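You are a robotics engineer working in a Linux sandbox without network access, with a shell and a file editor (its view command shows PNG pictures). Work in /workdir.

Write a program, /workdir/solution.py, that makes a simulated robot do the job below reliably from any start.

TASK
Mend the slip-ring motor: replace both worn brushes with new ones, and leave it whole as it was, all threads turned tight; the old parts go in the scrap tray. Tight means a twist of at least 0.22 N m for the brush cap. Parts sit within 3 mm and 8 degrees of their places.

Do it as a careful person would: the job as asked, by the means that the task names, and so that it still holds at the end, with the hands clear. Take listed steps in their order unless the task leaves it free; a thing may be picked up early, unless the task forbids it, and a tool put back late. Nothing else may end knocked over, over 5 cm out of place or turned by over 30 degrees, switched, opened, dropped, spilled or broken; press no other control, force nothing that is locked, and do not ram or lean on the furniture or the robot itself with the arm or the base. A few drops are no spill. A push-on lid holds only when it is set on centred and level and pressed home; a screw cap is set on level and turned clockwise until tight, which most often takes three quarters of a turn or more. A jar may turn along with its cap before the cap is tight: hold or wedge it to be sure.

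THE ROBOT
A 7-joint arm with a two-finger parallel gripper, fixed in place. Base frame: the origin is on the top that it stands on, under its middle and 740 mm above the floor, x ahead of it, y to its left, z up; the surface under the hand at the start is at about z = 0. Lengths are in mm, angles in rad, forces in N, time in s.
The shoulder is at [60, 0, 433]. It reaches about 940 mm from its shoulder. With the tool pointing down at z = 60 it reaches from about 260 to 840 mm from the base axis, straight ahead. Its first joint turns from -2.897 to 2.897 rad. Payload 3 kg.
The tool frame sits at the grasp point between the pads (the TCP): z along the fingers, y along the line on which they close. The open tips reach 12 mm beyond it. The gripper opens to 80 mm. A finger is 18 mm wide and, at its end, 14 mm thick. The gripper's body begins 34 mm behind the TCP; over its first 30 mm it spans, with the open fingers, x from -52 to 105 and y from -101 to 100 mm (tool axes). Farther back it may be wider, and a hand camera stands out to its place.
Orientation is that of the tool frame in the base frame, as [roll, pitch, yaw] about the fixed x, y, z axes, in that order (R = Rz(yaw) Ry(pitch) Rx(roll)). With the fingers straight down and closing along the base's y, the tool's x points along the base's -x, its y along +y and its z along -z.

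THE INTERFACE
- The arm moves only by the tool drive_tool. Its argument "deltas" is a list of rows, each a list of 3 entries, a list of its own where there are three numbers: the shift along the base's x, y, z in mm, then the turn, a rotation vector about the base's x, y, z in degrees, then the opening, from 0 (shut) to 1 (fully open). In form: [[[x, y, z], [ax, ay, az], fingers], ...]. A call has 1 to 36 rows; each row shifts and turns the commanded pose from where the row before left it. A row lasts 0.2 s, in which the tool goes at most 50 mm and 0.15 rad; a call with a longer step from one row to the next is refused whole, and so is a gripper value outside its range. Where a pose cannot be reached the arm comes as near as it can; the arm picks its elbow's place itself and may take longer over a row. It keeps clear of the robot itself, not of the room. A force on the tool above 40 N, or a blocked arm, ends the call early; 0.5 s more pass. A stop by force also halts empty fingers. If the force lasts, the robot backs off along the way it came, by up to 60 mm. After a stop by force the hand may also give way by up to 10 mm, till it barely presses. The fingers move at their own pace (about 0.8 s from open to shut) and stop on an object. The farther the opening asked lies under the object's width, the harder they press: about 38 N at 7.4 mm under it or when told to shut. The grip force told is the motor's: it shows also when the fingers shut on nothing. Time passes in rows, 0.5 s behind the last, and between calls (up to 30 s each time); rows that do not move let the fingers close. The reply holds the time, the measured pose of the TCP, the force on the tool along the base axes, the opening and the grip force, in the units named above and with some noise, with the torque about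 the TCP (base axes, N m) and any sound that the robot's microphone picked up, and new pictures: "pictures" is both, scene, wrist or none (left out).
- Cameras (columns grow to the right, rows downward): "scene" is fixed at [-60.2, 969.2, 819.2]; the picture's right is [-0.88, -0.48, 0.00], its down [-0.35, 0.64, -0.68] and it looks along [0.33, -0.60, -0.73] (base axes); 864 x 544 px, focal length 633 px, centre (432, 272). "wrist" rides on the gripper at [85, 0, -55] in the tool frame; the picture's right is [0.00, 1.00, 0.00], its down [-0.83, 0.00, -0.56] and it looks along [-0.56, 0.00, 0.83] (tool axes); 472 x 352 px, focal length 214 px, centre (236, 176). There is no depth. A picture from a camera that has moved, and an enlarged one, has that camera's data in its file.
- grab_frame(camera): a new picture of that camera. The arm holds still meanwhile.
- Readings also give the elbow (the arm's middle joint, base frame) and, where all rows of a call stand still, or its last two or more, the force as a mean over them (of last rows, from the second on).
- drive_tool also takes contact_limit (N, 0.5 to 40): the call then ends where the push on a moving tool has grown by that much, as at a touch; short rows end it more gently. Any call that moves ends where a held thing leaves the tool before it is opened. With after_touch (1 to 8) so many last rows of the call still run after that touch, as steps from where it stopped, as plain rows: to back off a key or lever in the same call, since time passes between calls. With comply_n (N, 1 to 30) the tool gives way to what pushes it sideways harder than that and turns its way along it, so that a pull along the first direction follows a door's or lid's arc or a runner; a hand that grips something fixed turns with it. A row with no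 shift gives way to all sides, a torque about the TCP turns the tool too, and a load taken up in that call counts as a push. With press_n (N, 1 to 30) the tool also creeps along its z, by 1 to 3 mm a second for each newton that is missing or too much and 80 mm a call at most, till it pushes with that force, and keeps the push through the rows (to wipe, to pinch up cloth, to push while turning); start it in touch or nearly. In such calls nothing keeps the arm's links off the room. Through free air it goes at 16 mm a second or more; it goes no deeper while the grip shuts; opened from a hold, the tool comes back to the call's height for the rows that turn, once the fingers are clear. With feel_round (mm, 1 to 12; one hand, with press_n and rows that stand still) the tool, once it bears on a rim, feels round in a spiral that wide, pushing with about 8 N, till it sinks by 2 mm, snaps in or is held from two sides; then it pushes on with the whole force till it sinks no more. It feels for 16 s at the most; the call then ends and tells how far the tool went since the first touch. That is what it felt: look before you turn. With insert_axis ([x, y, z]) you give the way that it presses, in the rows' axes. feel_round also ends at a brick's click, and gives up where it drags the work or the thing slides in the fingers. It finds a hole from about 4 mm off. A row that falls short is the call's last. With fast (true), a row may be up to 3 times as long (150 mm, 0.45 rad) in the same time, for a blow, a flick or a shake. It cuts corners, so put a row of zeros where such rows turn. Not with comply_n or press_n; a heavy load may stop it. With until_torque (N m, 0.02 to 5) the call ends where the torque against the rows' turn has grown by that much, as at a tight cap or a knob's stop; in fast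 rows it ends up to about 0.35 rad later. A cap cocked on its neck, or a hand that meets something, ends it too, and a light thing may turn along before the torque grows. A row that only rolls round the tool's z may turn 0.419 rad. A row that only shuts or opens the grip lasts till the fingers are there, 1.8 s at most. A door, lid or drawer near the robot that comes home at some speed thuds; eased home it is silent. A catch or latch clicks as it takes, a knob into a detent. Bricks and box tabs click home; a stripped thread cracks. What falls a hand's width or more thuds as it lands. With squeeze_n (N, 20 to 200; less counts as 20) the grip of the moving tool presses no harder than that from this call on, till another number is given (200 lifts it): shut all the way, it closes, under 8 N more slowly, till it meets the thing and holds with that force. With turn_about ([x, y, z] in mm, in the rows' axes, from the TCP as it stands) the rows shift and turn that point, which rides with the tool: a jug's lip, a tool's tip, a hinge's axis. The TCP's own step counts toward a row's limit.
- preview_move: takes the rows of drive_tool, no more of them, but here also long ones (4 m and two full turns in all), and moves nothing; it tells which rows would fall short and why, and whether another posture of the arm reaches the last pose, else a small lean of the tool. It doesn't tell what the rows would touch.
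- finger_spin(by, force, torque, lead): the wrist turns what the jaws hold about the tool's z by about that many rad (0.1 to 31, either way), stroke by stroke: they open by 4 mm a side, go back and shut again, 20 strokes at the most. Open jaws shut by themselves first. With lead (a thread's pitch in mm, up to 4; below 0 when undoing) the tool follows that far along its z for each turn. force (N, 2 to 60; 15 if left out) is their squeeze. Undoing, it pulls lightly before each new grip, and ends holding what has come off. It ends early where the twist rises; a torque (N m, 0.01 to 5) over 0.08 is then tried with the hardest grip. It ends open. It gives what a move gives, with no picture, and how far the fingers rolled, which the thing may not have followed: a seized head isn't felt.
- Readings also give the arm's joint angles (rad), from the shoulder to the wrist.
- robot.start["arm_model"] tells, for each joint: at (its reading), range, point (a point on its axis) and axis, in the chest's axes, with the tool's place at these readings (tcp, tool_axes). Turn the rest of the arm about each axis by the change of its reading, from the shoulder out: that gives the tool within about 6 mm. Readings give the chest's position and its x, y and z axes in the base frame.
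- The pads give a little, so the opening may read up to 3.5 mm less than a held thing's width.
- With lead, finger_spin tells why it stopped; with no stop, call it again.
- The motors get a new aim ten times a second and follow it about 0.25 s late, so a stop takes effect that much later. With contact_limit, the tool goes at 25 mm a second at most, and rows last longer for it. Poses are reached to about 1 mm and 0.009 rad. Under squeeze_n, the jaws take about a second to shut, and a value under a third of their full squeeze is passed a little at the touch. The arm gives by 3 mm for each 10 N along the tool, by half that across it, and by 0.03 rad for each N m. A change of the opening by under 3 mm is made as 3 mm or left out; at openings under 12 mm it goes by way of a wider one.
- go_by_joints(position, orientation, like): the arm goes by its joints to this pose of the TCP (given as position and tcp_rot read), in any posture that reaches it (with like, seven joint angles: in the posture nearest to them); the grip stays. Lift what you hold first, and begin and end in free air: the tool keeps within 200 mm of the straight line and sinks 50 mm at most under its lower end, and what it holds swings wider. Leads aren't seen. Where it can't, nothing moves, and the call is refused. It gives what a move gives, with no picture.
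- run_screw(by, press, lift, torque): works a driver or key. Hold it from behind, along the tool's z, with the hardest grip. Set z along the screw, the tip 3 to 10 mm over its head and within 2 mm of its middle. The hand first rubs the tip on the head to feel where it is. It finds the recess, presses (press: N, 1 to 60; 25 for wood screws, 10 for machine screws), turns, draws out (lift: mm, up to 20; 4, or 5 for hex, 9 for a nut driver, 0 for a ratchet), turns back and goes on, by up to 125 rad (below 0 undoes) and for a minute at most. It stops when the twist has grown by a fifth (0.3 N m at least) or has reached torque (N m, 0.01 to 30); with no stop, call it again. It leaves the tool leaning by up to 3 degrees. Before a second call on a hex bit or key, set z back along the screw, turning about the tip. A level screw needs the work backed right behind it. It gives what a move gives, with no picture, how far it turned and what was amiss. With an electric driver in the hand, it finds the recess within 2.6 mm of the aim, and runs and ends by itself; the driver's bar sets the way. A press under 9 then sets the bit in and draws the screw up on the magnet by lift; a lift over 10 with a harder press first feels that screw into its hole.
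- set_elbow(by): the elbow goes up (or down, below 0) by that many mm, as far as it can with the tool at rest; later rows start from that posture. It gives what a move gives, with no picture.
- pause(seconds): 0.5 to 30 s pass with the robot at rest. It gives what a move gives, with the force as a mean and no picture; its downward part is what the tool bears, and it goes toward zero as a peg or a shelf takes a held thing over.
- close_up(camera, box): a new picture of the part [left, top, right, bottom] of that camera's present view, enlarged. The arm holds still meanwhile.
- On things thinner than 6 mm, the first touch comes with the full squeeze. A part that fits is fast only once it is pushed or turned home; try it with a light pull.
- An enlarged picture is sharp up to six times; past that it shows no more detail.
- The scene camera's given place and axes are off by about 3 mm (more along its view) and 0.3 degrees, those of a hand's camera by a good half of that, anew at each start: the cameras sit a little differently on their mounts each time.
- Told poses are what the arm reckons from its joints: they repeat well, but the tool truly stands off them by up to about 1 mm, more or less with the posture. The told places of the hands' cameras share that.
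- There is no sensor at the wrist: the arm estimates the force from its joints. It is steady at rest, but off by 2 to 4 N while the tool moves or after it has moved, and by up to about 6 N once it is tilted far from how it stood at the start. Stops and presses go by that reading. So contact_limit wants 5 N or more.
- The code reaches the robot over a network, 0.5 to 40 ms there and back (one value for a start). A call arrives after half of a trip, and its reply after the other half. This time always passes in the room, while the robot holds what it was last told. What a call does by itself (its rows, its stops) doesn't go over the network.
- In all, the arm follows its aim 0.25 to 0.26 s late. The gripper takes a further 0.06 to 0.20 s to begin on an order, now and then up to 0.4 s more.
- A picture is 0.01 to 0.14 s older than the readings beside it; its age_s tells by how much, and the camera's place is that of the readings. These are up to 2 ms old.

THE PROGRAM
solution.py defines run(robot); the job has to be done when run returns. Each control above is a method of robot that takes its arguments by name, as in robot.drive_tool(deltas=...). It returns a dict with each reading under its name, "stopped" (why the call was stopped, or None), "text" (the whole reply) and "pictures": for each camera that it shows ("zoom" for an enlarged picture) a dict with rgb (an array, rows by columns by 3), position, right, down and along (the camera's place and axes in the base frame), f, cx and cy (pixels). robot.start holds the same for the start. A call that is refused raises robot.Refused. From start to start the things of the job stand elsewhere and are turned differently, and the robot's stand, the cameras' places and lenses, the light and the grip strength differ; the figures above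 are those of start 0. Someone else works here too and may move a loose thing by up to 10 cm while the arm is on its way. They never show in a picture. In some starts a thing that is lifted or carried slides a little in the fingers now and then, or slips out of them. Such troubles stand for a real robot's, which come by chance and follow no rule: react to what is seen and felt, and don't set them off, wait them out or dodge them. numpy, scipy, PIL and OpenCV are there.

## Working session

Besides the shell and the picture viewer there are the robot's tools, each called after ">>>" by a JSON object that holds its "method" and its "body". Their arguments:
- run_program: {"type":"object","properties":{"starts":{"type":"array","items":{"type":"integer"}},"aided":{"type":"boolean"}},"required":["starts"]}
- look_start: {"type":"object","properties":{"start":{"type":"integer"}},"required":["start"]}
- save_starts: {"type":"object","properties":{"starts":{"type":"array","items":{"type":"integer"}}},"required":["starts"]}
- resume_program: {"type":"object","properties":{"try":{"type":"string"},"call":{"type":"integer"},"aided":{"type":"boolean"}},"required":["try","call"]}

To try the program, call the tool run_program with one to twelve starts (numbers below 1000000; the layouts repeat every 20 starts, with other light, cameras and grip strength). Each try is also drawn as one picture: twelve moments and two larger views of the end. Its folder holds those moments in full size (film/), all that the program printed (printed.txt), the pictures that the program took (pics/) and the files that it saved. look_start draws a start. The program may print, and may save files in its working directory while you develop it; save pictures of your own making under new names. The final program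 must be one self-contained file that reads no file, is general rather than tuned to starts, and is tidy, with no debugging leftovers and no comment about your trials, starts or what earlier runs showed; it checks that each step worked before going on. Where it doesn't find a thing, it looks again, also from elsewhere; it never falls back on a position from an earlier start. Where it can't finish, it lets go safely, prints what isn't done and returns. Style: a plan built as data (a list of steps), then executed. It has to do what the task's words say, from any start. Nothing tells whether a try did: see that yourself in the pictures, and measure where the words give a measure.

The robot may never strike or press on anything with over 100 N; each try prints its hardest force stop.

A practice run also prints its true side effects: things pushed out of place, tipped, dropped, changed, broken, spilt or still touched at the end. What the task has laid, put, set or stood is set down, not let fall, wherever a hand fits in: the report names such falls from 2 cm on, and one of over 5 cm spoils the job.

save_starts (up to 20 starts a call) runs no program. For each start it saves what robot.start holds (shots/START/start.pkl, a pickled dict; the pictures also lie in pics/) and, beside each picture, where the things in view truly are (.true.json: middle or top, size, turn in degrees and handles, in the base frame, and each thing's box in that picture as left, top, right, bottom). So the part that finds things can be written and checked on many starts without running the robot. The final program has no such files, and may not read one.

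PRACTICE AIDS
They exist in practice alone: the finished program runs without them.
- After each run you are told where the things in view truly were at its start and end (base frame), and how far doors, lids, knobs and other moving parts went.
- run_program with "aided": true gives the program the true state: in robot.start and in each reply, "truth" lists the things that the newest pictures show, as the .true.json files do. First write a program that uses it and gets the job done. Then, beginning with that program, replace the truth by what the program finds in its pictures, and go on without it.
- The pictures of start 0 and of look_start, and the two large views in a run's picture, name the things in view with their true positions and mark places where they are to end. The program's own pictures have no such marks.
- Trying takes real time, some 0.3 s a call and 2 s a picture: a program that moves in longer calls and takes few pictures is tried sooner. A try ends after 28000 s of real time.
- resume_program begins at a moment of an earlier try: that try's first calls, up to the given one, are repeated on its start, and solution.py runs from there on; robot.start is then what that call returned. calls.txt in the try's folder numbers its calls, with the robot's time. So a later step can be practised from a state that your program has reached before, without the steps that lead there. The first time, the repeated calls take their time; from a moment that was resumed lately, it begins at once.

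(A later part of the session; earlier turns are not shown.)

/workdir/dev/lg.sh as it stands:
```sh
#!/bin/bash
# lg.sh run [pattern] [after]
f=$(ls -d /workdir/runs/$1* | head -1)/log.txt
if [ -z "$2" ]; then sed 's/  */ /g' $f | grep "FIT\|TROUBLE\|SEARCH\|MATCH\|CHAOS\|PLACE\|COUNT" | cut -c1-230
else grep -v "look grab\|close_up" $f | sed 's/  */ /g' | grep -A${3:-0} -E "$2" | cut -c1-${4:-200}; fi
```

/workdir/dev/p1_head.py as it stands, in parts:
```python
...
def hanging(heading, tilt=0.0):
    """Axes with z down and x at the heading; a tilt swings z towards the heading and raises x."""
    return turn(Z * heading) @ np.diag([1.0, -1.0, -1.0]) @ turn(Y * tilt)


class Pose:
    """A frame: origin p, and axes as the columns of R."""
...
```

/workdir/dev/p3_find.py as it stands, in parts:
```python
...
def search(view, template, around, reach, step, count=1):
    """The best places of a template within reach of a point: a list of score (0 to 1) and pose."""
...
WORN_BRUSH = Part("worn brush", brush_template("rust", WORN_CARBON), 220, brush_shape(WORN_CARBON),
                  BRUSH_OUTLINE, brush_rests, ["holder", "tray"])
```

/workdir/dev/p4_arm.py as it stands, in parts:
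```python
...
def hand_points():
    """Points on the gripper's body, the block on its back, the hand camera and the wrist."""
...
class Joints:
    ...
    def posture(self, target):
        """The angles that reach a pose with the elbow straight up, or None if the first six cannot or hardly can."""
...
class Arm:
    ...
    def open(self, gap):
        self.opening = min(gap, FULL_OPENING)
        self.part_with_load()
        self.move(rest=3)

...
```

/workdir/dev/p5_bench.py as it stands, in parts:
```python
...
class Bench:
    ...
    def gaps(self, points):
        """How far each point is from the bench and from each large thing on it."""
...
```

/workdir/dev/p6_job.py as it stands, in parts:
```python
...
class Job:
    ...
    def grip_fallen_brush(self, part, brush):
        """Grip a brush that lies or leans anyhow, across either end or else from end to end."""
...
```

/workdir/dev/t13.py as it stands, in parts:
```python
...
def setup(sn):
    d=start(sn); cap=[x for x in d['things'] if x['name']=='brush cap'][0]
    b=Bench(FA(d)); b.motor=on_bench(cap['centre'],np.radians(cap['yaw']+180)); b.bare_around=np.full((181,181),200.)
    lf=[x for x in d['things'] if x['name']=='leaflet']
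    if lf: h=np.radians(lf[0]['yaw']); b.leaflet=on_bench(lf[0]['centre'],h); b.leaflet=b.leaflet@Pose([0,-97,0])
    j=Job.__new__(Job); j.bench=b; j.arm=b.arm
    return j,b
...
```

```bash
cd /workdir/dev; for s in 64 68 76 78 79; do echo $s; ./lg.sh 031_start$s "unscrew_cap/(spin|feel)|FIT cap.* 1[34].\.0\]" 0 400 | grep -v "^--" | sed -E 's/ l\[[^]]*\]//; s/q\[[^]]*\]//; s/park_cap.unscrew_cap.//; s/FIT.*\|//' | sed -n 4,12p | cut -c1-170; done
```

```text
64
  brush cap [260.0, 430.0, 140.0] yaw 61.0 tilt 0 0.0s
#33 111.3 feel/shift p[260.2 430.5 144.7] h-91.3 n4 e[ 0.09 -0.31 -9.89] F[0.5, -0.3, 0.0] M-0.14 g53.4/23.5  stopped in row 3: the force on the tool changed by as much a
#34 119.9 spin p[260. 430. 150.4] h118.8 F[-0.9, -2.5, -1.2] M-0.12 g53.4/24.0  (-3.665, 2) it has come off its thread and is still held
#35 121.2 feel/shift p[260.1 429.9 160.8] h118.8 n4 e[ 0.1 -0.1 0.4] F[1.6, -0.8, -0.7] M-0.01 g53.4/23.9  
  brush cap [260.0, 430.0, 135.0] yaw -129.0 tilt 0 0.0s
68
TROUBLE feel/shift ('the part slipped out of the fingers',)
  brush cap [310.0, 430.0, 140.0] yaw 109.0 tilt 0 0.0s
#34 110.0 feel/shift p[309.7 429.4 154. ] h-89.9 n4 e[-0.24 -0.27 -0.05] F[-1.1, -0.8, 0.0] M-0.13 g53.8/25.2  
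  brush cap [310.0, 430.0, 140.0] yaw 19.0 tilt 0 0.0s
#168 354.6 feel/shift p[309.5 429.5 144.1] h-89.8 n4 e[-0.38 -0.01 -9.85] F[-2.1, 0.5, 1.1] M0.0 g53.5/24.7  stopped in row 3: the force on the tool changed by as much as
#169 363.2 spin p[309.8 428.5 149.9] h109.9 F[-1.4, -2.0, -0.2] M-0.09 g53.5/24.7  (-3.491, 2) it has come off its thread and is still held
#170 364.5 feel/shift p[309.6 428.8 159.8] h109.9 n4 e[-0.2 0.3 -0.1] F[-1.7, 1.4, 1.3] M-0.11 g53.5/24.8  
  brush cap [310.0, 430.0, 135.0] yaw 98.0 tilt 0 0.0s
76
#34 113.4 feel/shift p[ 330.8 -260.7 146.6] h179.7 n4 e[ 0.37 0.04 -8.83] F[1.6, 0.0, -0.8] M-0.04 g53.8/40.6  stopped in row 3: the force on the tool changed by as much 
#35 121.7 spin p[ 328.8 -261. 153.7] h9.7 F[2.0, 0.7, -1.9] M-0.15 g53.8/24.6  (-3.316, 2) it has come off its thread and is still held
#36 123.0 feel/shift p[ 329.2 -260.8 164. ] h9.7 n4 e[0.4 0.2 0.3] F[0.4, 0.0, -4.1] M-0.15 g53.8/40.8  
  brush cap [330.0, -260.0, 135.0] yaw 180.0 tilt 0 0.0s
78
#15 100.6 feel/shift p[ 230.3 -310. 159.2] h1.9 n4 e[ 0.2 -0.1 -0.2] F[-0.3, 0.8, -2.4] M0.07 g53.6/41.2  
  brush cap [230.0, -310.0, 140.0] yaw 23.0 tilt 0 0.0s
#36 139.0 feel/shift p[ 231.4 -309.8 144.7] h-178.8 n4 e[ 1.01 -0.08 -9.74] F[-0.9, -3.0, 0.0] M0.18 g53.8/41.3  stopped in row 3: the force on the tool changed by as muc
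#37 161.4 spin p[ 230.7 -309.8 152.3] h0.4 F[-0.7, -1.3, -1.4] M0.02 g53.6/24.8  (-6.283, 3) it has come off its thread and is still held
#38 162.7 feel/shift p[ 231. -309.8 162.9] h0.4 n4 e[0.3 0. 0.6] F[-0.3, -0.9, -3.5] M-0.02 g53.6/41.0  
  brush cap [230.0, -310.0, 140.0] yaw 157.0 tilt 0 0.0s
#59 195.4 feel/shift p[ 230.1 -309.6 144.8] h-178.6 n4 e[-0.2 0.15 -9.3 ] F[-1.2, 2.4, 0.5] M0.09 g53.8/41.0  stopped in row 3: the force on the tool changed by as much a
#60 203.8 spin p[ 230.2 -309.6 150.3] h1.2 F[0.2, -1.1, -0.6] M0.01 g53.8/24.8  (-3.142, 2) it has come off its thread and is still held
#61 205.1 feel/shift p[ 230.6 -309.5 160. ] h1.2 n4 e[ 0.4 0.1 -0.3] F[0.0, 0.2, -1.8] M0.03 g53.8/41.1  
79
  brush cap [330.0, -260.0, 140.0] yaw -7.0 tilt 0 0.0s
#35 113.9 feel/shift p[ 330.6 -260.6 154.1] h-179.9 n4 e[ 0.09 -0.31 -0.26] F[0.5, 0.6, -2.7] M0.03 g53.6/35.7  
  brush cap [330.0, -260.0, 135.0] yaw 165.0 tilt 0 0.0s
```

```bash
cd /workdir; for f in runs/031*/log.txt; do grep -v "look grab\|close_up" $f | grep -B2 "TROUBLE.*slipped" | python3 -c "
import sys,re
L=sys.stdin.read().split('--\n')
for b in L:
    if not b.strip() or 'CHAOS' in b: continue
    l=b.strip().split('\n')[-2]; l=re.sub(' +',' ',l); m=re.search(r'stopped in row (\d+)',l)
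    print('$f'[5:16], l[:l.index(' h')][:100], re.search(r' n\d+',l).group(0) if re.search(r' n\d+',l) else '', m.group(1) if m else '?')
"; done; dev/lg.sh 031_start61 "^#(4[5-9]|5[0-1]) " 0 200; dev/lg.sh 031_start64 "^#(22[5-9]) " 0 240;  dev/lg.sh 031_start62 "^#(18[3-7]) " 0 200
```

```text
031_start60 #48 149.9 scrap_brush/lay_in_tray/find_tray/lookouts/hover/travel p[194.2 621. 200. ]  n10 4
031_start60 #172 387.5 fit_brush/see_held_brush/step_aside/travel p[199.9 340. 198.5]  n9 8
031_start60 #190 428.5 fit_brush/fetch_new_brush/right_brush/put/travel p[172. 273.5 92.6]  n15 4
031_start61 #46 147.1 scrap_brush/step_aside/travel p[241. 430.6 222.4]  n12 7
031_start78 #66 216.6 park_cap/put/travel p[ 381.6 -131.9 214.3]  n16 9
031_start78 #100 301.6 let_go/feel/shift p[412.5 -85.6 82.1]  n12 8
#45 145.3 scrap_brush/draw_up/feel/shift p[359.4 440.9 177. ] h-89.7 l[-0.11 -0.21] n11 e[-0.27 0.58 -0.28] F[-0.9, -2.1, -2.3] M-0.06 g15.3/38.3 q[ 0.44 -0.4 0.5 -0.32] 
#46 147.1 scrap_brush/step_aside/travel p[241. 430.6 222.4] h-89.9 l[ 0. -0.03] n12 e[ 16.24 0.61 107.4 ] F[2.3, -1.0, 0.2] M-0.07 g0.0/27.6 q[ 0.61 -0.24 0.49 -0.23] stopped in row 7: the held thing 
--
#47 148.6 let_go/open p[240.9 430.7 222.3] h-89.9 l[-0.11 -0.03] n3 e[-0.1 0.1 -0.1] F[2.0, -1.4, -1.4] M-0.04 g14.1/0.0 q[ 0.61 -0.23 0.49 -0.23] 
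#48 150.5 let_go/feel/shift p[240.7 430.6 242.7] h-89.8 l[-0.11 0.09] n7 e[-0.29 0. 0.3 ] F[-0.4, -1.1, -1.8] M-0.13 g14.1/0.0 q[ 0.65 -0.15 0.54 -0.29] 
#49 153.3 let_go/feel/shift p[240.9 431.1 272.6] h-89.9 l[-0. 0.03] n11 e[-0.09 0.5 0.2 ] F[-1.2, -0.8, -1.5] M-0.04 g14.1/0.0 q[ 0.68 -0.04 0.61 -0.37] 
#50 154.1 scrap_brush/see_slots/hover/travel p[241. 430.7 272.3] h-89.9 l[-0.11 0.03] F[-1.8, -1.4, -1.6] M-0.03 g14.1/0.1 q[ 0.68 -0.04 0.61 -0.37] 
#51 154.8 scrap_brush/see_slots/hover/travel/straighten p[241. 430.7 272.3] h-89.9 l[-0.11 0.03] n1 e[ 0.01 0.1 -0.1 ] F[-1.8, -1.4, -1.6] M-0.02 g14.1/0.3 q[ 0.68 -0.04 0.61 -0.37] 
#225 520.3 gather_scrap/draw_up/feel/shift p[-17.7 342. 45.3] h-138.1 l[-0.24 -0.21] n11 e[-0.15 -0.21 0.46] F[-1.5, -1.0, -0.5] M-0.21 g15.2/24.0 q[-0.13 -0.45 -0.17 1.44] 
#226 525.5 gather_scrap/lay_in_tray/find_tray/lookouts/hover/travel p[237.7 766.4 200.4] h-149.7 l[ 0.01 -0.19] n23 e[-0.64 0.3 0.4 ] F[-0.2, -0.7, -0.6] M-0.05 g15.2/23.9 q[ 0.19 -0.19 1.11 0.89] 
--
#228 529.0 gather_scrap/lay_in_tray/put/travel p[240. 728. 68.8] h150.0 l[-0.02 0.14] n14 e[ 0.24 -0.15 0.39] F[0.0, 0.9, 0.6] M-0.16 g15.2/23.9 q[ 0.02 -0.02 0.83 1.86] 
#229 531.1 gather_scrap/lay_in_tray/put/feel/shift p[239.9 728. 52.3] h149.5 l[-0.02 0.15] n21 e[ 0.07 -0.1 45.77] F[-1.4, 0.0, -0.2] M-0.28 g15.2/24.0 q[ 0.01 -0.02 0.82 1.87] stopped in row 8: the force on the tool changed by as much as w
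#183 417.6 fit_brush/fetch_new_brush/right_brush/put/travel p[196. 349. 214.4] h-83.7 l[51.42 -0.68] n36 e[-0.78 0.58 -0.6 ] F[0.3, 0.8, -1.7] M-0.13 g15.1/31.5 q[ 1.14 -2.76 0.4 0.99] 
#184 419.1 fit_brush/fetch_new_brush/right_brush/put/travel p[199.1 342.4 108. ] h-90.1 l[52.2 0.07] n6 e[ -2.67 7.22 114.41] F[-1.1, 1.2, -0.2] M-0.2 g15.1/31.5 q[ 0.74 -2.86 0.44 0.62] 
#185 422.6 fit_brush/fetch_new_brush/right_brush/put/feel/shift p[199.2 342.3 107.2] h-90.1 l[52.08 0.02] n15 e[-0.02 0.32 43.8 ] F[1.7, 0.3, -0.3] M0.07 g15.1/31.5 q[ 0.74 -2.86 0.44 0.62] 
--
#186 425.6 let_go/feel/shift p[198.7 342.2 142.3] h-90.1 l[52.08 0.02] n12 e[-0.5 -0.1 0.1] F[0.4, 2.0, -1.3] M-0.18 g15.1/30.6 q[ 0.81 -2.78 0.47 0.62] 
#187 426.6 let_go/put/travel p[198.6 342.2 142.1] h-90.1 l[52.08 0.02] F[1.2, 1.2, -1.0] M-0.05 g15.1/30.9 q[ 0.86 -2.86 0.43 0.8 ] 
```

```bash
cd /workdir; dev/lg.sh 031_start72 "PLACE worn" 0 200 | head -3; cat > dev/t14.py <<'E'
exec(open('/workdir/dev/t13.py').read().split("if __name__")[0])
j,b=setup(12)
R=hanging(np.radians(72+90),np.pi/2); 
for hd in (72,162):
  R=hanging(np.radians(hd),np.pi/2); br=Pose(np.array([177,222,8])-23*R[:,2],R)
  def pick(part,pose,grasps,costs):
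    out=[]
    for g in grasps:
        gp=b.gaps(g(hand_points())); k=min(gp,key=lambda k:gp[k].min()); 
        if gp[k].min()>-5:
            a=j.arm.joints.posture(g); out.append((round(gp[k].min()),k,round(np.degrees(g.heading)),round(np.degrees(np.arccos(-g.R[2,2]))),None if a is None else a[3:].round(2).tolist()))
    print(len(out),sorted(out,key=lambda o:-o[0])[:25])
  b.pick=pick; j.grip_fallen_brush(WORN_BRUSH,br)
E
python3 dev/t14.py
```

```text
 PLACE worn brush q0.50 centre[516.71 720.91 7.96] axis[ 0.01 -1. -0. ] | scrap tray [280.0, 610.0, 6.0] yaw -90.0 tilt None
--
 PLACE worn brush q0.88 centre[177.04 221.59 8.02] axis[-0.95 0.3 -0. ] | worn brush [177.0, 222.0, 8.0] yaw 72.0 tilt 90
5 [(4, 'stand', 72, 0, [2.83, -0.0, -0.47, -3.3]), (1, 'motor', 52, 15, None), (-3, 'bench', -88, 56, [2.39, -0.37, 0.92, 0.02]), (-3, 'stand', -68, 56, [2.35, -0.61, 0.96, 0.01]), (-5, 'motor', 162, 30, [2.62, 1.58, 0.5, -0.31])]
10 [(2, 'holder', 52, 30, [2.64, 0.26, 0.37, -3.23]), (0, 'stand', 162, 15, [2.59, 1.93, 0.28, -0.51]), (0, 'motor', 2, 15, [2.6, 1.71, 0.24, -3.74]), (-2, 'stand', 162, 0, None), (-2, 'stand', 2, 0, None), (-2, 'motor', 72, 15, [2.78, 0.27, -0.06, -3.47]), (-3, 'stand', -18, 0, None), (-3, 'stand', -178, 30, [2.61, 1.16, 0.45, -0.26]), (-3, 'stand', -128, 30, [2.64, 0.26, 0.37, -0.08]), (-5, 'stand', 52, 15, [2.78, -0.28, -0.06, -2.79])]
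```

```bash
cd /workdir; ls dev; wc -l dev/p*.py; cat dev/build.sh; cat dev/p1_head.py
```

```text
bak
base.py
build.sh
chaos.py
ed.py
geo.py
lg.sh
lib.py
mont.py
p1_head.py
p2_vision.py
p3_find.py
p4_arm.py
p5_bench.py
p6_job.py
t1.py
t10.py
t11.py
t12.py
t13.py
t14.py
t2.py
t3.py
t4.py
t5.py
t6.py
t7.py
t8.py
t9.py
wrap.py
x1.py
x2.py
x3.py
  129 dev/p1_head.py
  236 dev/p2_vision.py
  170 dev/p3_find.py
  248 dev/p4_arm.py
  225 dev/p5_bench.py
  404 dev/p6_job.py
 1412 total
#!/bin/bash
cd /workdir; cat dev/p[0-9]_*.py > solution.py
for f in "$@"; do cat dev/$f.py >> solution.py; done
python3 -c "import ast;ast.parse(open('/workdir/solution.py').read())"; python3 -m pyflakes solution.py 2>/dev/null | head
"""Change both brushes of the slip-ring motor.

Lengths are in mm, angles in rad. Things are found by their colours and then placed exactly by fitting
their edges in enlarged pictures of the hand camera, which is first calibrated on the fingers.
"""
import collections
import contextlib
import itertools

import cv2
import numpy as np
from scipy import ndimage
from scipy.spatial.transform import Rotation

X, Y, Z = np.eye(3)
NOTHING = np.zeros((0, 3))

# The arm.
STAND_PLATE, TRUNK_RADIUS = ((-205, -135, 0), (145, 220, 105)), 95.0
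JOINT_MARGINS, LEAST_BEND = (0.1, 0.1, 0.1, 0.03, 0.1, 0.1), 0.8
ROLL_MIDDLE, ROLL_REACH, ELBOW_DRIFT, WRIST_DRIFT = -0.78, 2.65, 0.6, 1.2
TURNING_HEIGHT = 215.0      # lower down the wrist is nearly straight, and a long turn of the tool can flip it
ALL_ROUND = np.arange(12) * np.pi / 6

# The hand, in tool axes.
CAMERA_PLACE, CAMERA_AIM = (85.0, 0.0, -55.0), (0.0, 0.0, 70.0)
FULL_OPENING = 80.0
FINGER_TIP, FINGER_HALF_WIDTH, FINGER_THICKNESS = 12.0, 9.0, 14.0
PAD_FRONT, PAD_TOP = 9.2, -6.35
PAD_SEAM_FRONT, PAD_SEAM_TOP = 9.2, 7.9     # how far behind the pad's face it meets the white finger

# The parts. The motor's frame lies on the bench under the cap, with x towards the shaft.
CAP_RADIUS, CAP_HEIGHT, CAP_CHAMFER, CAP_SEATED_TOP, THREAD_PITCH = 27.0, 33.0, 2.0, 152.0, 2.0
HOLDER_RADIUS, HOLDER_TOP, THREAD_START = 22.0, 130.0, 124.5
SLOTS, SLOT_THICKNESS, SLOT_WIDTH, SLOT_CHAMFER = (-10.0, 10.0), 10.5, 16.5, 1.0
MOTOR_AXIS_HEIGHT = 66.0
MOTOR_DRUMS = ((-43, 50, 41), (48, 184, 61), (184, 218, 8))     # from x, to x, radius
MOTOR_FEET = (58, -78, 0), (165, 78, 20)
WALL_DISTANCE = 340.0       # the back wall and its ledge are farther than this from the motor's axis
BRUSH_THICKNESS, BRUSH_WIDTH, BRUSH_LENGTH, HEAD_HEIGHT, BEVEL = 10.0, 16.0, 46.0, 10.0, 0.4
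NEW_CARBON, WORN_CARBON, CARBON_PLAY = 24.0, 12.0, 0.2
BRUSH_TOP_IN_MOTOR, BRUSH_TOP_IN_RACK = 148.0, 50.0
TRAY_SIZE, TRAY_RIM, TRAY_FLOOR = (120.0, 100.0), 40.0, 6.0
LEAFLET_WIDTH, LEAFLET_HEIGHT, LEAFLET_LEAN, LEAFLET_DEPTH = 425.0, 262.0, 145.0, 195.0
CAP_GRIP_DEPTH, BRUSH_GRIP_DEPTH = 11.0, 3.0     # of the TCP under a part's top
LYING_GRIP_TILT, BENCH_TILTS = np.radians(38), np.radians([-30, -15, 0, 15, 30, 42, 50, 56])

ATTEMPTS = 5


class Trouble(Exception):
    """A step did not work out."""


class NoWay(Trouble):
    """The hand has no room at a place, or the arm does not reach it."""


# ---------------------------------------------------------------- geometry

def unit(v):
    return v / np.linalg.norm(v, axis=-1, keepdims=True)


def wrap(angle):
    return (angle + np.pi) % (2 * np.pi) - np.pi


def turn(rotation_vector):
    return Rotation.from_rotvec(rotation_vector).as_matrix()


def heading_of(v):
    return np.arctan2(v[1], v[0])


def at_height(point, z):
    return np.array([point[0], point[1], z])


def grid(*axes):
    return np.stack(np.meshgrid(*axes, indexing="ij"), -1).reshape(-1, len(axes)).astype(float)


def hanging(heading, tilt=0.0):
    """Axes with z down and x at the heading; a tilt swings z towards the heading and raises x."""
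    return turn(Z * heading) @ np.diag([1.0, -1.0, -1.0]) @ turn(Y * tilt)


class Pose:
    """A frame: origin p, and axes as the columns of R."""

    def __init__(self, p, R=np.eye(3)):
        self.p, self.R = np.array(p, float), R

    def __call__(self, points):
        return np.asarray(points, float) @ self.R.T + self.p

    def __matmul__(self, other):
        return Pose(self(other.p), self.R @ other.R)

    def inverse(self):
        return Pose(-self.p @ self.R, self.R.T)

    def shifted(self, by):
        return Pose(self.p + by, self.R)

    @property
    def heading(self):
        """The heading of x, also where a hanging frame is tilted about its y."""
        return heading_of(np.cross(self.R[:, 1], Z * np.sign(self.R[2, 2])))


def blend(start, end, share):
    rotation = Rotation.from_matrix(end.R @ start.R.T).as_rotvec()
    return Pose(start.p + share * (end.p - start.p), turn(share * rotation) @ start.R)


def on_bench(point, heading):
    return Pose(at_height(point, 0), turn(Z * heading))


def box_distance(points, low, high):
    outside = np.maximum(np.asarray(low) - points, points - np.asarray(high))
    return np.linalg.norm(np.maximum(outside, 0), axis=-1) + np.minimum(outside.max(-1), 0)


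def cylinder_distance(radial, along, radius, start, end):
    return box_distance(np.stack([radial, along], -1), (-radius, start), (radius, end))
```

```bash
cd /workdir; cat dev/p6_job.py
```

```text
# ---------------------------------------------------------------- the job

def low_grasp(point, floor, heading, tilt):
    """The tool over a point, with its fingertips just clear of the floor."""
    axes = hanging(heading, tilt)
    return Pose(at_height(point, floor + 1 - (finger_points(0) @ axes.T)[:, 2].min()), axes)


def cap_grasps(cap, headings):
    return [Pose(cap(CAP_GRIP_DEPTH * Z), hanging(heading)) for heading in headings]


def open_end_right(cap, views):
    """The cap's pose or the same end for end: its open end is the one that is dark inside."""
    ends = [cap, cap @ Pose(CAP_HEIGHT * Z, turn(np.pi * X))]
    view, facing = max(itertools.product(views, (0, 1)), key=lambda pair: unit(pair[0].eye - cap.p) @ ends[pair[1]].R[:, 2])
    inner, rim = (view.sample(view.level, extent(ends[facing], radius, CAP_HEIGHT), 1) for radius in (16, CAP_RADIUS - 2))
    return ends[facing if np.percentile(inner, 25) < 0.6 * np.median(rim) else 1 - facing]


def righting_tilt(cap, tool):
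    """The tool's tilt that brings a cap so held nearest to open end down, and how far from that it then is."""
    x, _, z = cap.R[:, 2] @ tool.R
    tilt = np.clip(-np.arctan2(x, z), BENCH_TILTS[0], BENCH_TILTS[-1])
    return tilt, abs(tilt + np.arctan2(x, z))


class Job:
    """The steps. Each looks first at how things stand, so that it can be taken again after a mishap."""

    def __init__(self, robot):
        self.arm = Arm(robot)
        self.bench = Bench(self.arm)
        self.holder = self.rack = None
        self.cap_seated = self.cap_expected = None      # the middle of its top
        self.emptied = set()

    @property
    def across_slots(self):
        """The hand's heading for work on the holder: closing across the slots, the camera away from the motor."""
        return self.bench.motor.heading + np.pi

    def measure(self, name, shape, guess, moves, points, good=0.5):
        """Place a thing exactly in an enlarged picture of these points."""
        self.view = self.arm.look_at(points)
        pose, share = fit_edges([self.view], shape, guess, moves)
        if share < good:
            raise Trouble(f"the {name} is not seen clearly")
        return pose

    def survey(self):
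        arm, bench = self.arm, self.bench
        arm.calibrate()
        scene = arm.look("scene")
        for _, guess in search(scene, motor_template(), 0 * Z, 900, 20, count=2):
            view = bench.overlook(guess.p)
            score, motor = search(view, motor_template(), 0 * Z, 900, 15)[0]
            if score > 0.75:
                break
        else:
            raise Trouble("the motor is not found")

        def best(template, reach, step):
            return max((search(each, template, motor.p, reach, step)[0] for each in (view, scene)), key=lambda found: found[0])

        score, leaflet = search(view, leaflet_template(), motor.p, 450, 20)[0]
        if score < 0.7:
            score, leaflet = best(leaflet_template(), 450, 20)
        bench.motor, bench.leaflet, bench.tray = motor, leaflet if score > 0.6 else None, best(tray_template(), 700, 20)[1]
        bench.map_bare([scene, view])
        self.rack = search(view, rack_template(), motor.p, 400, 6)[0][1].p
        self.cap_expected = motor(CAP_SEATED_TOP * Z)

    # The cap.

    def on_motor(self, point):
        return np.hypot(*(point - self.bench.motor.p)[:2]) < 20 and point[2] > HOLDER_TOP

    def see_upright_cap(self, top, reach=10.0):
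        """The cap's place, with the middle of its top about there."""
        self.bench.hover(top + 45 * Z, [self.across_slots] if self.on_motor(top) else ALL_ROUND, back=55)
        guess = Pose(top, hanging(0))
        return self.measure("cap", cap_shape, guess, upright(reach, 5), extent(guess, CAP_RADIUS + reach, 0, CAP_HEIGHT))

    def find_cap(self):
        expected, self.cap_expected = self.cap_expected, None
        if expected is not None:
            with contextlib.suppress(Trouble):
                return self.see_upright_cap(expected)
        cap = open_end_right(*self.bench.find(CAP, [*self.arm.left[CAP][:1], self.bench.motor.p]))
        return self.see_upright_cap(cap.p, 4) if cap.R[2, 2] < -0.995 else cap

    def unscrew_cap(self, cap):
        arm = self.arm
        if self.cap_seated is None:
            self.cap_seated, self.bench.motor = cap.p, on_bench(cap.p, self.bench.motor.heading)
        self.bench.pick(CAP, cap, cap_grasps(cap, [self.across_slots]))
        if cap.p[2] < self.cap_seated[2] + 3 or arm.feel(10 * Z, 12):
            stopped, _ = arm.spin(-26, force=30, torque=1.0)
            if "come off" not in stopped:
                raise Trouble("the cap does not come off")
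            if arm.feel(10 * Z, 12):
                raise Trouble("the cap still holds")
        arm.move(Pose(arm.aim.p + 35 * Z, hanging(self.across_slots)))

    def grip_fallen_cap(self, cap):
        """Grip the cap across, so that it can be turned towards open end down. Returns the tilt for that."""
        axis, middle = cap.R[:, 2], cap(CAP_HEIGHT / 2 * Z)
        headings = ALL_ROUND if abs(axis[2]) > 0.98 else heading_of(axis) + np.array([0, np.pi])
        axes = [hanging(heading, tilt) for heading in headings for tilt in BENCH_TILTS]
        grasps = [Pose(middle - 4 * R[:, 2], R) for R in axes]
        costs = [50 * righting_tilt(cap, grasp)[1] + 20 * (1 + grasp.R[2, 2]) for grasp in grasps]
        self.bench.pick(CAP, cap, grasps, costs)
        tilt, _ = righting_tilt(cap, self.arm.pose)
        self.arm.feel(30 * Z, 15)
        return tilt

    def park_cap(self):
        """Bring the cap to stand on the bare bench, open end down, from wherever it is. Returns its place."""
        bench = self.bench
        for _ in range(6):
            bench.cap = None
            cap, tilt = self.find_cap(), 0.0
            standing = cap.R[2, 2] < -0.995
            free = bench.room(cap.p) > 45 and any(map(bench.suits, cap_grasps(cap, ALL_ROUND)))
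            if standing and free and cap.p[2] < CAP_HEIGHT + 5:
                bench.cap = self.cap_expected = at_height(cap.p, CAP_HEIGHT)
                return Pose(bench.cap, cap.R)
            if self.on_motor(cap.p) and cap.R[2, 2] < -0.95:
                self.unscrew_cap(cap)
            else:
                tilt = self.grip_fallen_cap(cap)
            place = self.free_place()
            bench.put(place, [hanging(heading, tilt) for heading in ALL_ROUND])
            self.cap_expected = at_height(place, CAP_HEIGHT) if standing else None
        raise Trouble("the cap does not come to stand on the bench")

    def screw_cap_on(self):
        arm, bench = self.arm, self.bench
        cap = self.park_cap()
        bench.pick(CAP, cap, cap_grasps(cap, ALL_ROUND))
        bench.cap = self.cap_expected = None
        held = arm.pose.inverse() @ Pose(cap.p, hanging(arm.pose.heading))
        on_thread = Pose(self.holder((THREAD_START + CAP_HEIGHT - HOLDER_TOP) * Z), hanging(self.across_slots)) @ held.inverse()
        arm.shift(30 * Z)
        bench.travel(on_thread.shifted(45 * Z))
        arm.move(on_thread.shifted(28 * Z), step=10)
        arm.feel(-35 * Z)
        if abs(arm.pose.p[2] - on_thread.p[2]) > 3.5:
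            raise Trouble("the cap does not sit on its thread")
        stopped, rolled = arm.spin(28, force=10, torque=0.35)
        if "torque" not in stopped or rolled < 12:
            raise Trouble("the cap does not come tight")
        arm.open(FULL_OPENING)
        arm.move(Pose(arm.aim.p, hanging(self.across_slots)))
        arm.grip(CAP, Pose(self.cap_seated, hanging(0)), force=27)
        arm.move(Pose(arm.aim.p, hanging(self.across_slots - 0.4)), rest=2)
        arm.open(FULL_OPENING)
        arm.shift(50 * Z)
        if np.linalg.norm(self.see_upright_cap(self.cap_seated, 3).p - self.cap_seated) > 2:
            raise Trouble("the cap does not sit as it did")

    # The holder and the brushes.

    def see_slots(self):
        """Place the holder exactly. Returns the part that stands in each slot, or None."""
        bench = self.bench
        guess = bench.motor.shifted(HOLDER_TOP * Z)
        bench.hover(guess.p + 55 * Z, [self.across_slots], back=60)
        moves = upright(3, 2, 0.05 if self.holder else 0.3)
        self.holder = self.measure("holder", holder_shape, guess, moves, extent(guess, CAP_RADIUS, 0, 18), good=0.3)
        bench.motor = on_bench(self.holder.p, self.holder.heading)
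        view, content = self.view, {}
        for slot in SLOTS:
            top = self.seat(slot)(grid(np.linspace(-3, 3, 7), np.linspace(-6, 6, 7), [0]))
            level = view.sample(view.level, top)
            worn = view.sample(view.mask("rust"), top).mean() > 0.85 and level.std() < 0.12 * level.mean()
            content[slot] = NEW_BRUSH if view.sample(view.mask("brass"), top).mean() > 0.7 else WORN_BRUSH if worn else None
        return content

    def seat(self, slot):
        """The frame of a brush that sits in a slot."""
        return Pose(self.holder([slot, 0, BRUSH_TOP_IN_MOTOR - HOLDER_TOP]), hanging(self.across_slots))

    def grip_standing_brush(self, part, brush):
        """Take an upright brush by its head. Returns its frame in tool axes."""
        tilts = np.radians([0, -10, 10])
        grasps = [Pose(brush(BRUSH_GRIP_DEPTH * Z), hanging(brush.heading, tilt)) for tilt in tilts]
        self.bench.pick(part, brush, grasps, 100 * np.abs(tilts))
        return self.arm.pose.inverse() @ brush

    def grip_fallen_brush(self, part, brush):
        """Grip a brush that lies or leans anyhow, across either end or else from end to end."""
        axis, ends = brush.R[:, 2], brush(np.outer([HEAD_HEIGHT / 2, BRUSH_LENGTH - HEAD_HEIGHT / 2], Z))
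        heading, skews = heading_of(axis if abs(axis[2]) < 0.9 else brush.R[:, 0]), np.radians([0, -20, 20, -40, 40])
        ways = [(end, skew, 20 * abs(skew)) for end in ends if end[2] > ends[:, 2].max() - 15 for skew in skews]
        if abs(axis[2]) < 0.2:
            ways += [(ends.mean(0), np.pi / 2 + skew, 8 + 30 * abs(skew)) for skew in skews[:3]]
        grasps, costs = zip(*[(low_grasp(point, max(point[2] - 8, 0), heading + skew + side, tilt), cost + 15 * abs(tilt))
                              for point, skew, cost in ways for side in (0, np.pi) for tilt in BENCH_TILTS])
        self.bench.pick(part, brush, grasps, costs)

    def draw_up(self):
        if self.arm.feel(32 * Z, 15):
            raise Trouble("the brush sticks")

    def step_aside(self, along, height):
        """Carry a brush beside the motor, on the side away from the leaflet."""
        spot = self.bench.motor([along, 135 if height < HOLDER_TOP else 110, height])
        self.bench.travel(self.arm.joints.within_reach(Pose(spot, hanging(self.across_slots))))

    def lay_in_tray(self):
        bench = self.bench
        view = bench.find_tray()
        floor, patch = view.mask("tray"), grid(np.linspace(-24, 24, 13), np.linspace(-26, 26, 13), [TRAY_FLOOR])
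        along = max((-22, 22), key=lambda along: view.sample(floor, bench.tray(patch + along * X)).mean())
        spot = bench.tray([along, 0, TRAY_FLOOR])
        poses = [Pose(spot + BRUSH_LENGTH * Z, hanging(bench.tray.heading + angle)) for angle in ALL_ROUND]
        bench.put(spot, [self.arm.joints.within_reach(pose).R for pose in poses], above=50)

    def scrap_brush(self, slot):
        if self.see_slots()[slot] is not WORN_BRUSH and slot in self.emptied:
            return
        self.emptied.add(slot)
        self.grip_standing_brush(WORN_BRUSH, self.seat(slot))
        self.draw_up()
        self.step_aside(0, 115)
        self.step_aside(220, 115)
        self.lay_in_tray()

    def count_scrap(self, side):
        """How many heads of worn brushes show in the tray from this side."""
        bench = self.bench
        rim = bench.tray(grid([-1, 1], [-1, 1], [0, 1]) * (TRAY_SIZE[0] / 2 - 4, TRAY_SIZE[1] / 2 - 4, TRAY_RIM))
        bench.hover(bench.tray.p + 170 * Z, back=50, costs=10 * np.abs(wrap(ALL_ROUND - side)))
        view = self.arm.look_at(rim)
        view.cover(rim)
        pixel = np.linalg.norm(view.eye - rim.mean(0)) / view.focal
        disc = cv2.getStructuringElement(cv2.MORPH_ELLIPSE, (int(7 / pixel) | 1,) * 2)
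        labels, _ = ndimage.label(ndimage.binary_opening(view.mask("rust") & (view.blind > 0), disc))
        return np.sum(np.bincount(labels.ravel())[1:] * pixel ** 2 > 70)

    def gather_scrap(self):
        """See that both worn brushes are in the tray, and fetch any that fell on the way."""
        for _ in range(5):
            self.bench.find_tray()
            if any(self.count_scrap(side) >= len(SLOTS) for side in self.arm.pose.heading + ALL_ROUND[::3]):
                return
            brush, _ = self.bench.find(WORN_BRUSH, self.arm.left[WORN_BRUSH][::-1])
            self.grip_fallen_brush(WORN_BRUSH, brush)
            self.draw_up()
            if self.arm.gap < 2 * BRUSH_WIDTH:
                self.lay_in_tray()
            else:
                self.bench.put(self.free_place(), [hanging(heading) for heading in ALL_ROUND])
        raise Trouble("the worn brushes are not both in the tray")

    def see_standing_brush(self, brush):
        """The exact place of an upright new brush, facing the way that the hand will take it."""
        arm, shape = self.arm, brush_shape(NEW_CARBON, [((-30, -30, 34), (30, 30, 50))])
        headings = brush.heading + np.array([0, np.pi])
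        self.bench.hover(brush.p + 35 * Z, headings, back=25, costs=4 * np.abs(wrap(headings - self.across_slots)))
        if brush.R[:, 0] @ arm.aim.R[:, 0] < 0:
            brush = Pose(brush.p, hanging(brush.heading + np.pi))
        return self.measure("new brush", shape, brush, upright(2, 1.5, 0.1), extent(brush, 16, 0, 34))

    def right_brush(self, brush):
        """Stand a new brush that lies in the open on top of the cap. From elsewhere, lay it in the open."""
        arm, bench = self.arm, self.bench
        head, heading = brush(HEAD_HEIGHT / 2 * Z), heading_of(brush.R[:, 2])
        grasp = low_grasp(head, 0, heading, LYING_GRIP_TILT)
        if head[2] < 12 and abs(brush.R[2, 2]) < 0.3 and bench.suits(grasp):
            cap = self.park_cap()
            flat = hanging(heading, np.pi / 2)
            bench.pick(NEW_BRUSH, Pose(at_height(head, 7) - HEAD_HEIGHT / 2 * flat[:, 2], flat), [grasp])
            self.draw_up()
            bench.put(cap.p, [hanging(each, LYING_GRIP_TILT - np.pi / 2) for each in ALL_ROUND])
        else:
            self.grip_fallen_brush(NEW_BRUSH, brush)
            self.draw_up()
            place, offset = self.free_place(), lean_and_heading(arm.pose)[1] - heading
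            good = [each for each in ALL_ROUND if bench.suits(low_grasp(place, 0, each, LYING_GRIP_TILT), 15)]
            bench.put(place, [hanging(each + offset) for each in good or ALL_ROUND])

    def fetch_new_brush(self):
        """Take a new brush upright by its head. Returns its frame in tool axes."""
        places = [self.rack, *self.arm.left[NEW_BRUSH]]
        for _ in range(5):
            brush, _ = self.bench.find(NEW_BRUSH, places)
            if brush.R[2, 2] < -0.998:
                held = self.grip_standing_brush(NEW_BRUSH, self.see_standing_brush(Pose(brush.p, hanging(brush.heading))))
                self.draw_up()
                return held
            self.right_brush(brush)
            places.insert(0, self.arm.left[NEW_BRUSH][0])
        raise Trouble("the new brush does not come to stand")

    def see_held_brush(self, held):
        """How the brush lies in the fingers, seen against the bare bench."""
        self.step_aside(-40, BRUSH_TOP_IN_MOTOR + BRUSH_LENGTH + 5)
        tool, pads = self.arm.pose, [((-9, y, -9), (9, y + 5, 12)) for y in (-12.5, 7.5)]
        guess, (_, y, z) = tool @ held, tool.R.T
        moves = shifts(y, 8 * z) + turns(0.2 * y)
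        brush = self.measure("held brush", brush_shape(NEW_CARBON, pads), guess, moves, extent(guess, 14, 0, 52))
        slid = np.linalg.norm(brush(BRUSH_LENGTH * Z) - guess(BRUSH_LENGTH * Z)) > 1.5
        return tool.inverse() @ brush if slid else held

    def insert_brush(self, slot, held):
        """Returns whether the brush went in."""
        arm = self.arm
        depth = BRUSH_LENGTH - BRUSH_TOP_IN_MOTOR + HOLDER_TOP
        self.bench.travel(self.seat(slot).shifted((depth + 25) * Z) @ held.inverse())
        self.holder = self.measure("holder", holder_shape, self.holder, upright(1.5, 0, 0.01),
                                   extent(self.holder, CAP_RADIUS, 0), good=0.3)
        seated = self.seat(slot) @ held.inverse()
        for gap in (14, 6):
            arm.move(seated.shifted((depth + gap) * Z), step=8)
        arm.feel(-(depth + 10) * Z, 9)
        if arm.pose.p[2] - seated.p[2] > depth - 6:
            arm.move(rest=5, press_n=10, feel_round=3)
        return arm.pose.p[2] - seated.p[2] < 10

    def press_home(self, slot):
        """Push a brush down with the fingertips, and so feel that it sits."""
        arm, touching = self.arm, self.seat(slot).shifted(FINGER_TIP * Z)
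        arm.open(0)
        self.bench.travel(touching.shifted(28 * Z))
        touched = arm.feel(-34 * Z, 9)
        height = arm.pose.p[2] - touching.p[2]
        arm.shift(30 * Z)
        if not touched or height > 2.5:
            raise Trouble("the brush does not sit in its slot")

    def fit_brush(self, slot):
        arm, content = self.arm, self.see_slots()[slot]
        if content is WORN_BRUSH:
            self.scrap_brush(slot)
        if content is not NEW_BRUSH:
            held = self.fetch_new_brush()
            self.step_aside(-110, 115)
            for _ in range(3):
                held = self.see_held_brush(held)
                if self.insert_brush(slot, held):
                    break
                arm.feel(20 * Z, 15)
            else:
                raise Trouble("the brush does not enter its slot")
            arm.open(BRUSH_WIDTH + 14)
            arm.shift(30 * Z)
            if self.see_slots()[slot] is not NEW_BRUSH:
                raise Trouble("the brush does not stand in its slot")
        self.press_home(slot)

    # Getting clear.

    def free_place(self):
        """A place for what is held, away from the cap and from where other parts were let go."""
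        taken = [places[0] for part, places in self.arm.left.items() if places and part is not self.arm.held]
        return self.bench.free_place(taken)

    def let_go(self):
        """Set down what is held, or leave it where it is fast, and lift the hand clear."""
        arm = self.arm
        arm.aim = arm.pose
        with contextlib.suppress(Trouble, arm.robot.Refused):
            if arm.held and not arm.feel(35 * Z, 15):
                self.bench.put(self.free_place(), [hanging(heading) for heading in ALL_ROUND])
        with contextlib.suppress(Trouble, arm.robot.Refused):
            arm.open(arm.gap + 14)
            arm.feel(-20 * arm.aim.R[:, 2], 15)
            arm.feel(30 * Z, 15)


# Each step: what it does, how, and how many steps to go back when it fails.
PLAN = [
    ("survey the bench", Job.survey, 0),
    ("take the cap off", Job.park_cap, 0),
    ("scrap the first worn brush", lambda job: job.scrap_brush(SLOTS[0]), 0),
    ("scrap the second worn brush", lambda job: job.scrap_brush(SLOTS[1]), 0),
    ("fit the first new brush", lambda job: job.fit_brush(SLOTS[1]), 0),
    ("fit the second new brush", lambda job: job.fit_brush(SLOTS[0]), 0),
    ("screw the cap on", Job.screw_cap_on, 5),
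    ("see both worn brushes in the tray", Job.gather_scrap, 0),
]


def run(robot):
    job, failures, index = Job(robot), collections.Counter(), 0
    while index < len(PLAN):
        name, step, back = PLAN[index]
        try:
            step(job)
            index += 1
        except (Trouble, robot.Refused) as trouble:
            print(f"Trouble with '{name}': {trouble}")
            job.let_go()
            failures[name] += 1
            if failures[name] == ATTEMPTS:
                print("Not done:", "; ".join(name for name, _, _ in PLAN[index:]))
                return
            index -= back
    print("Done.")
```

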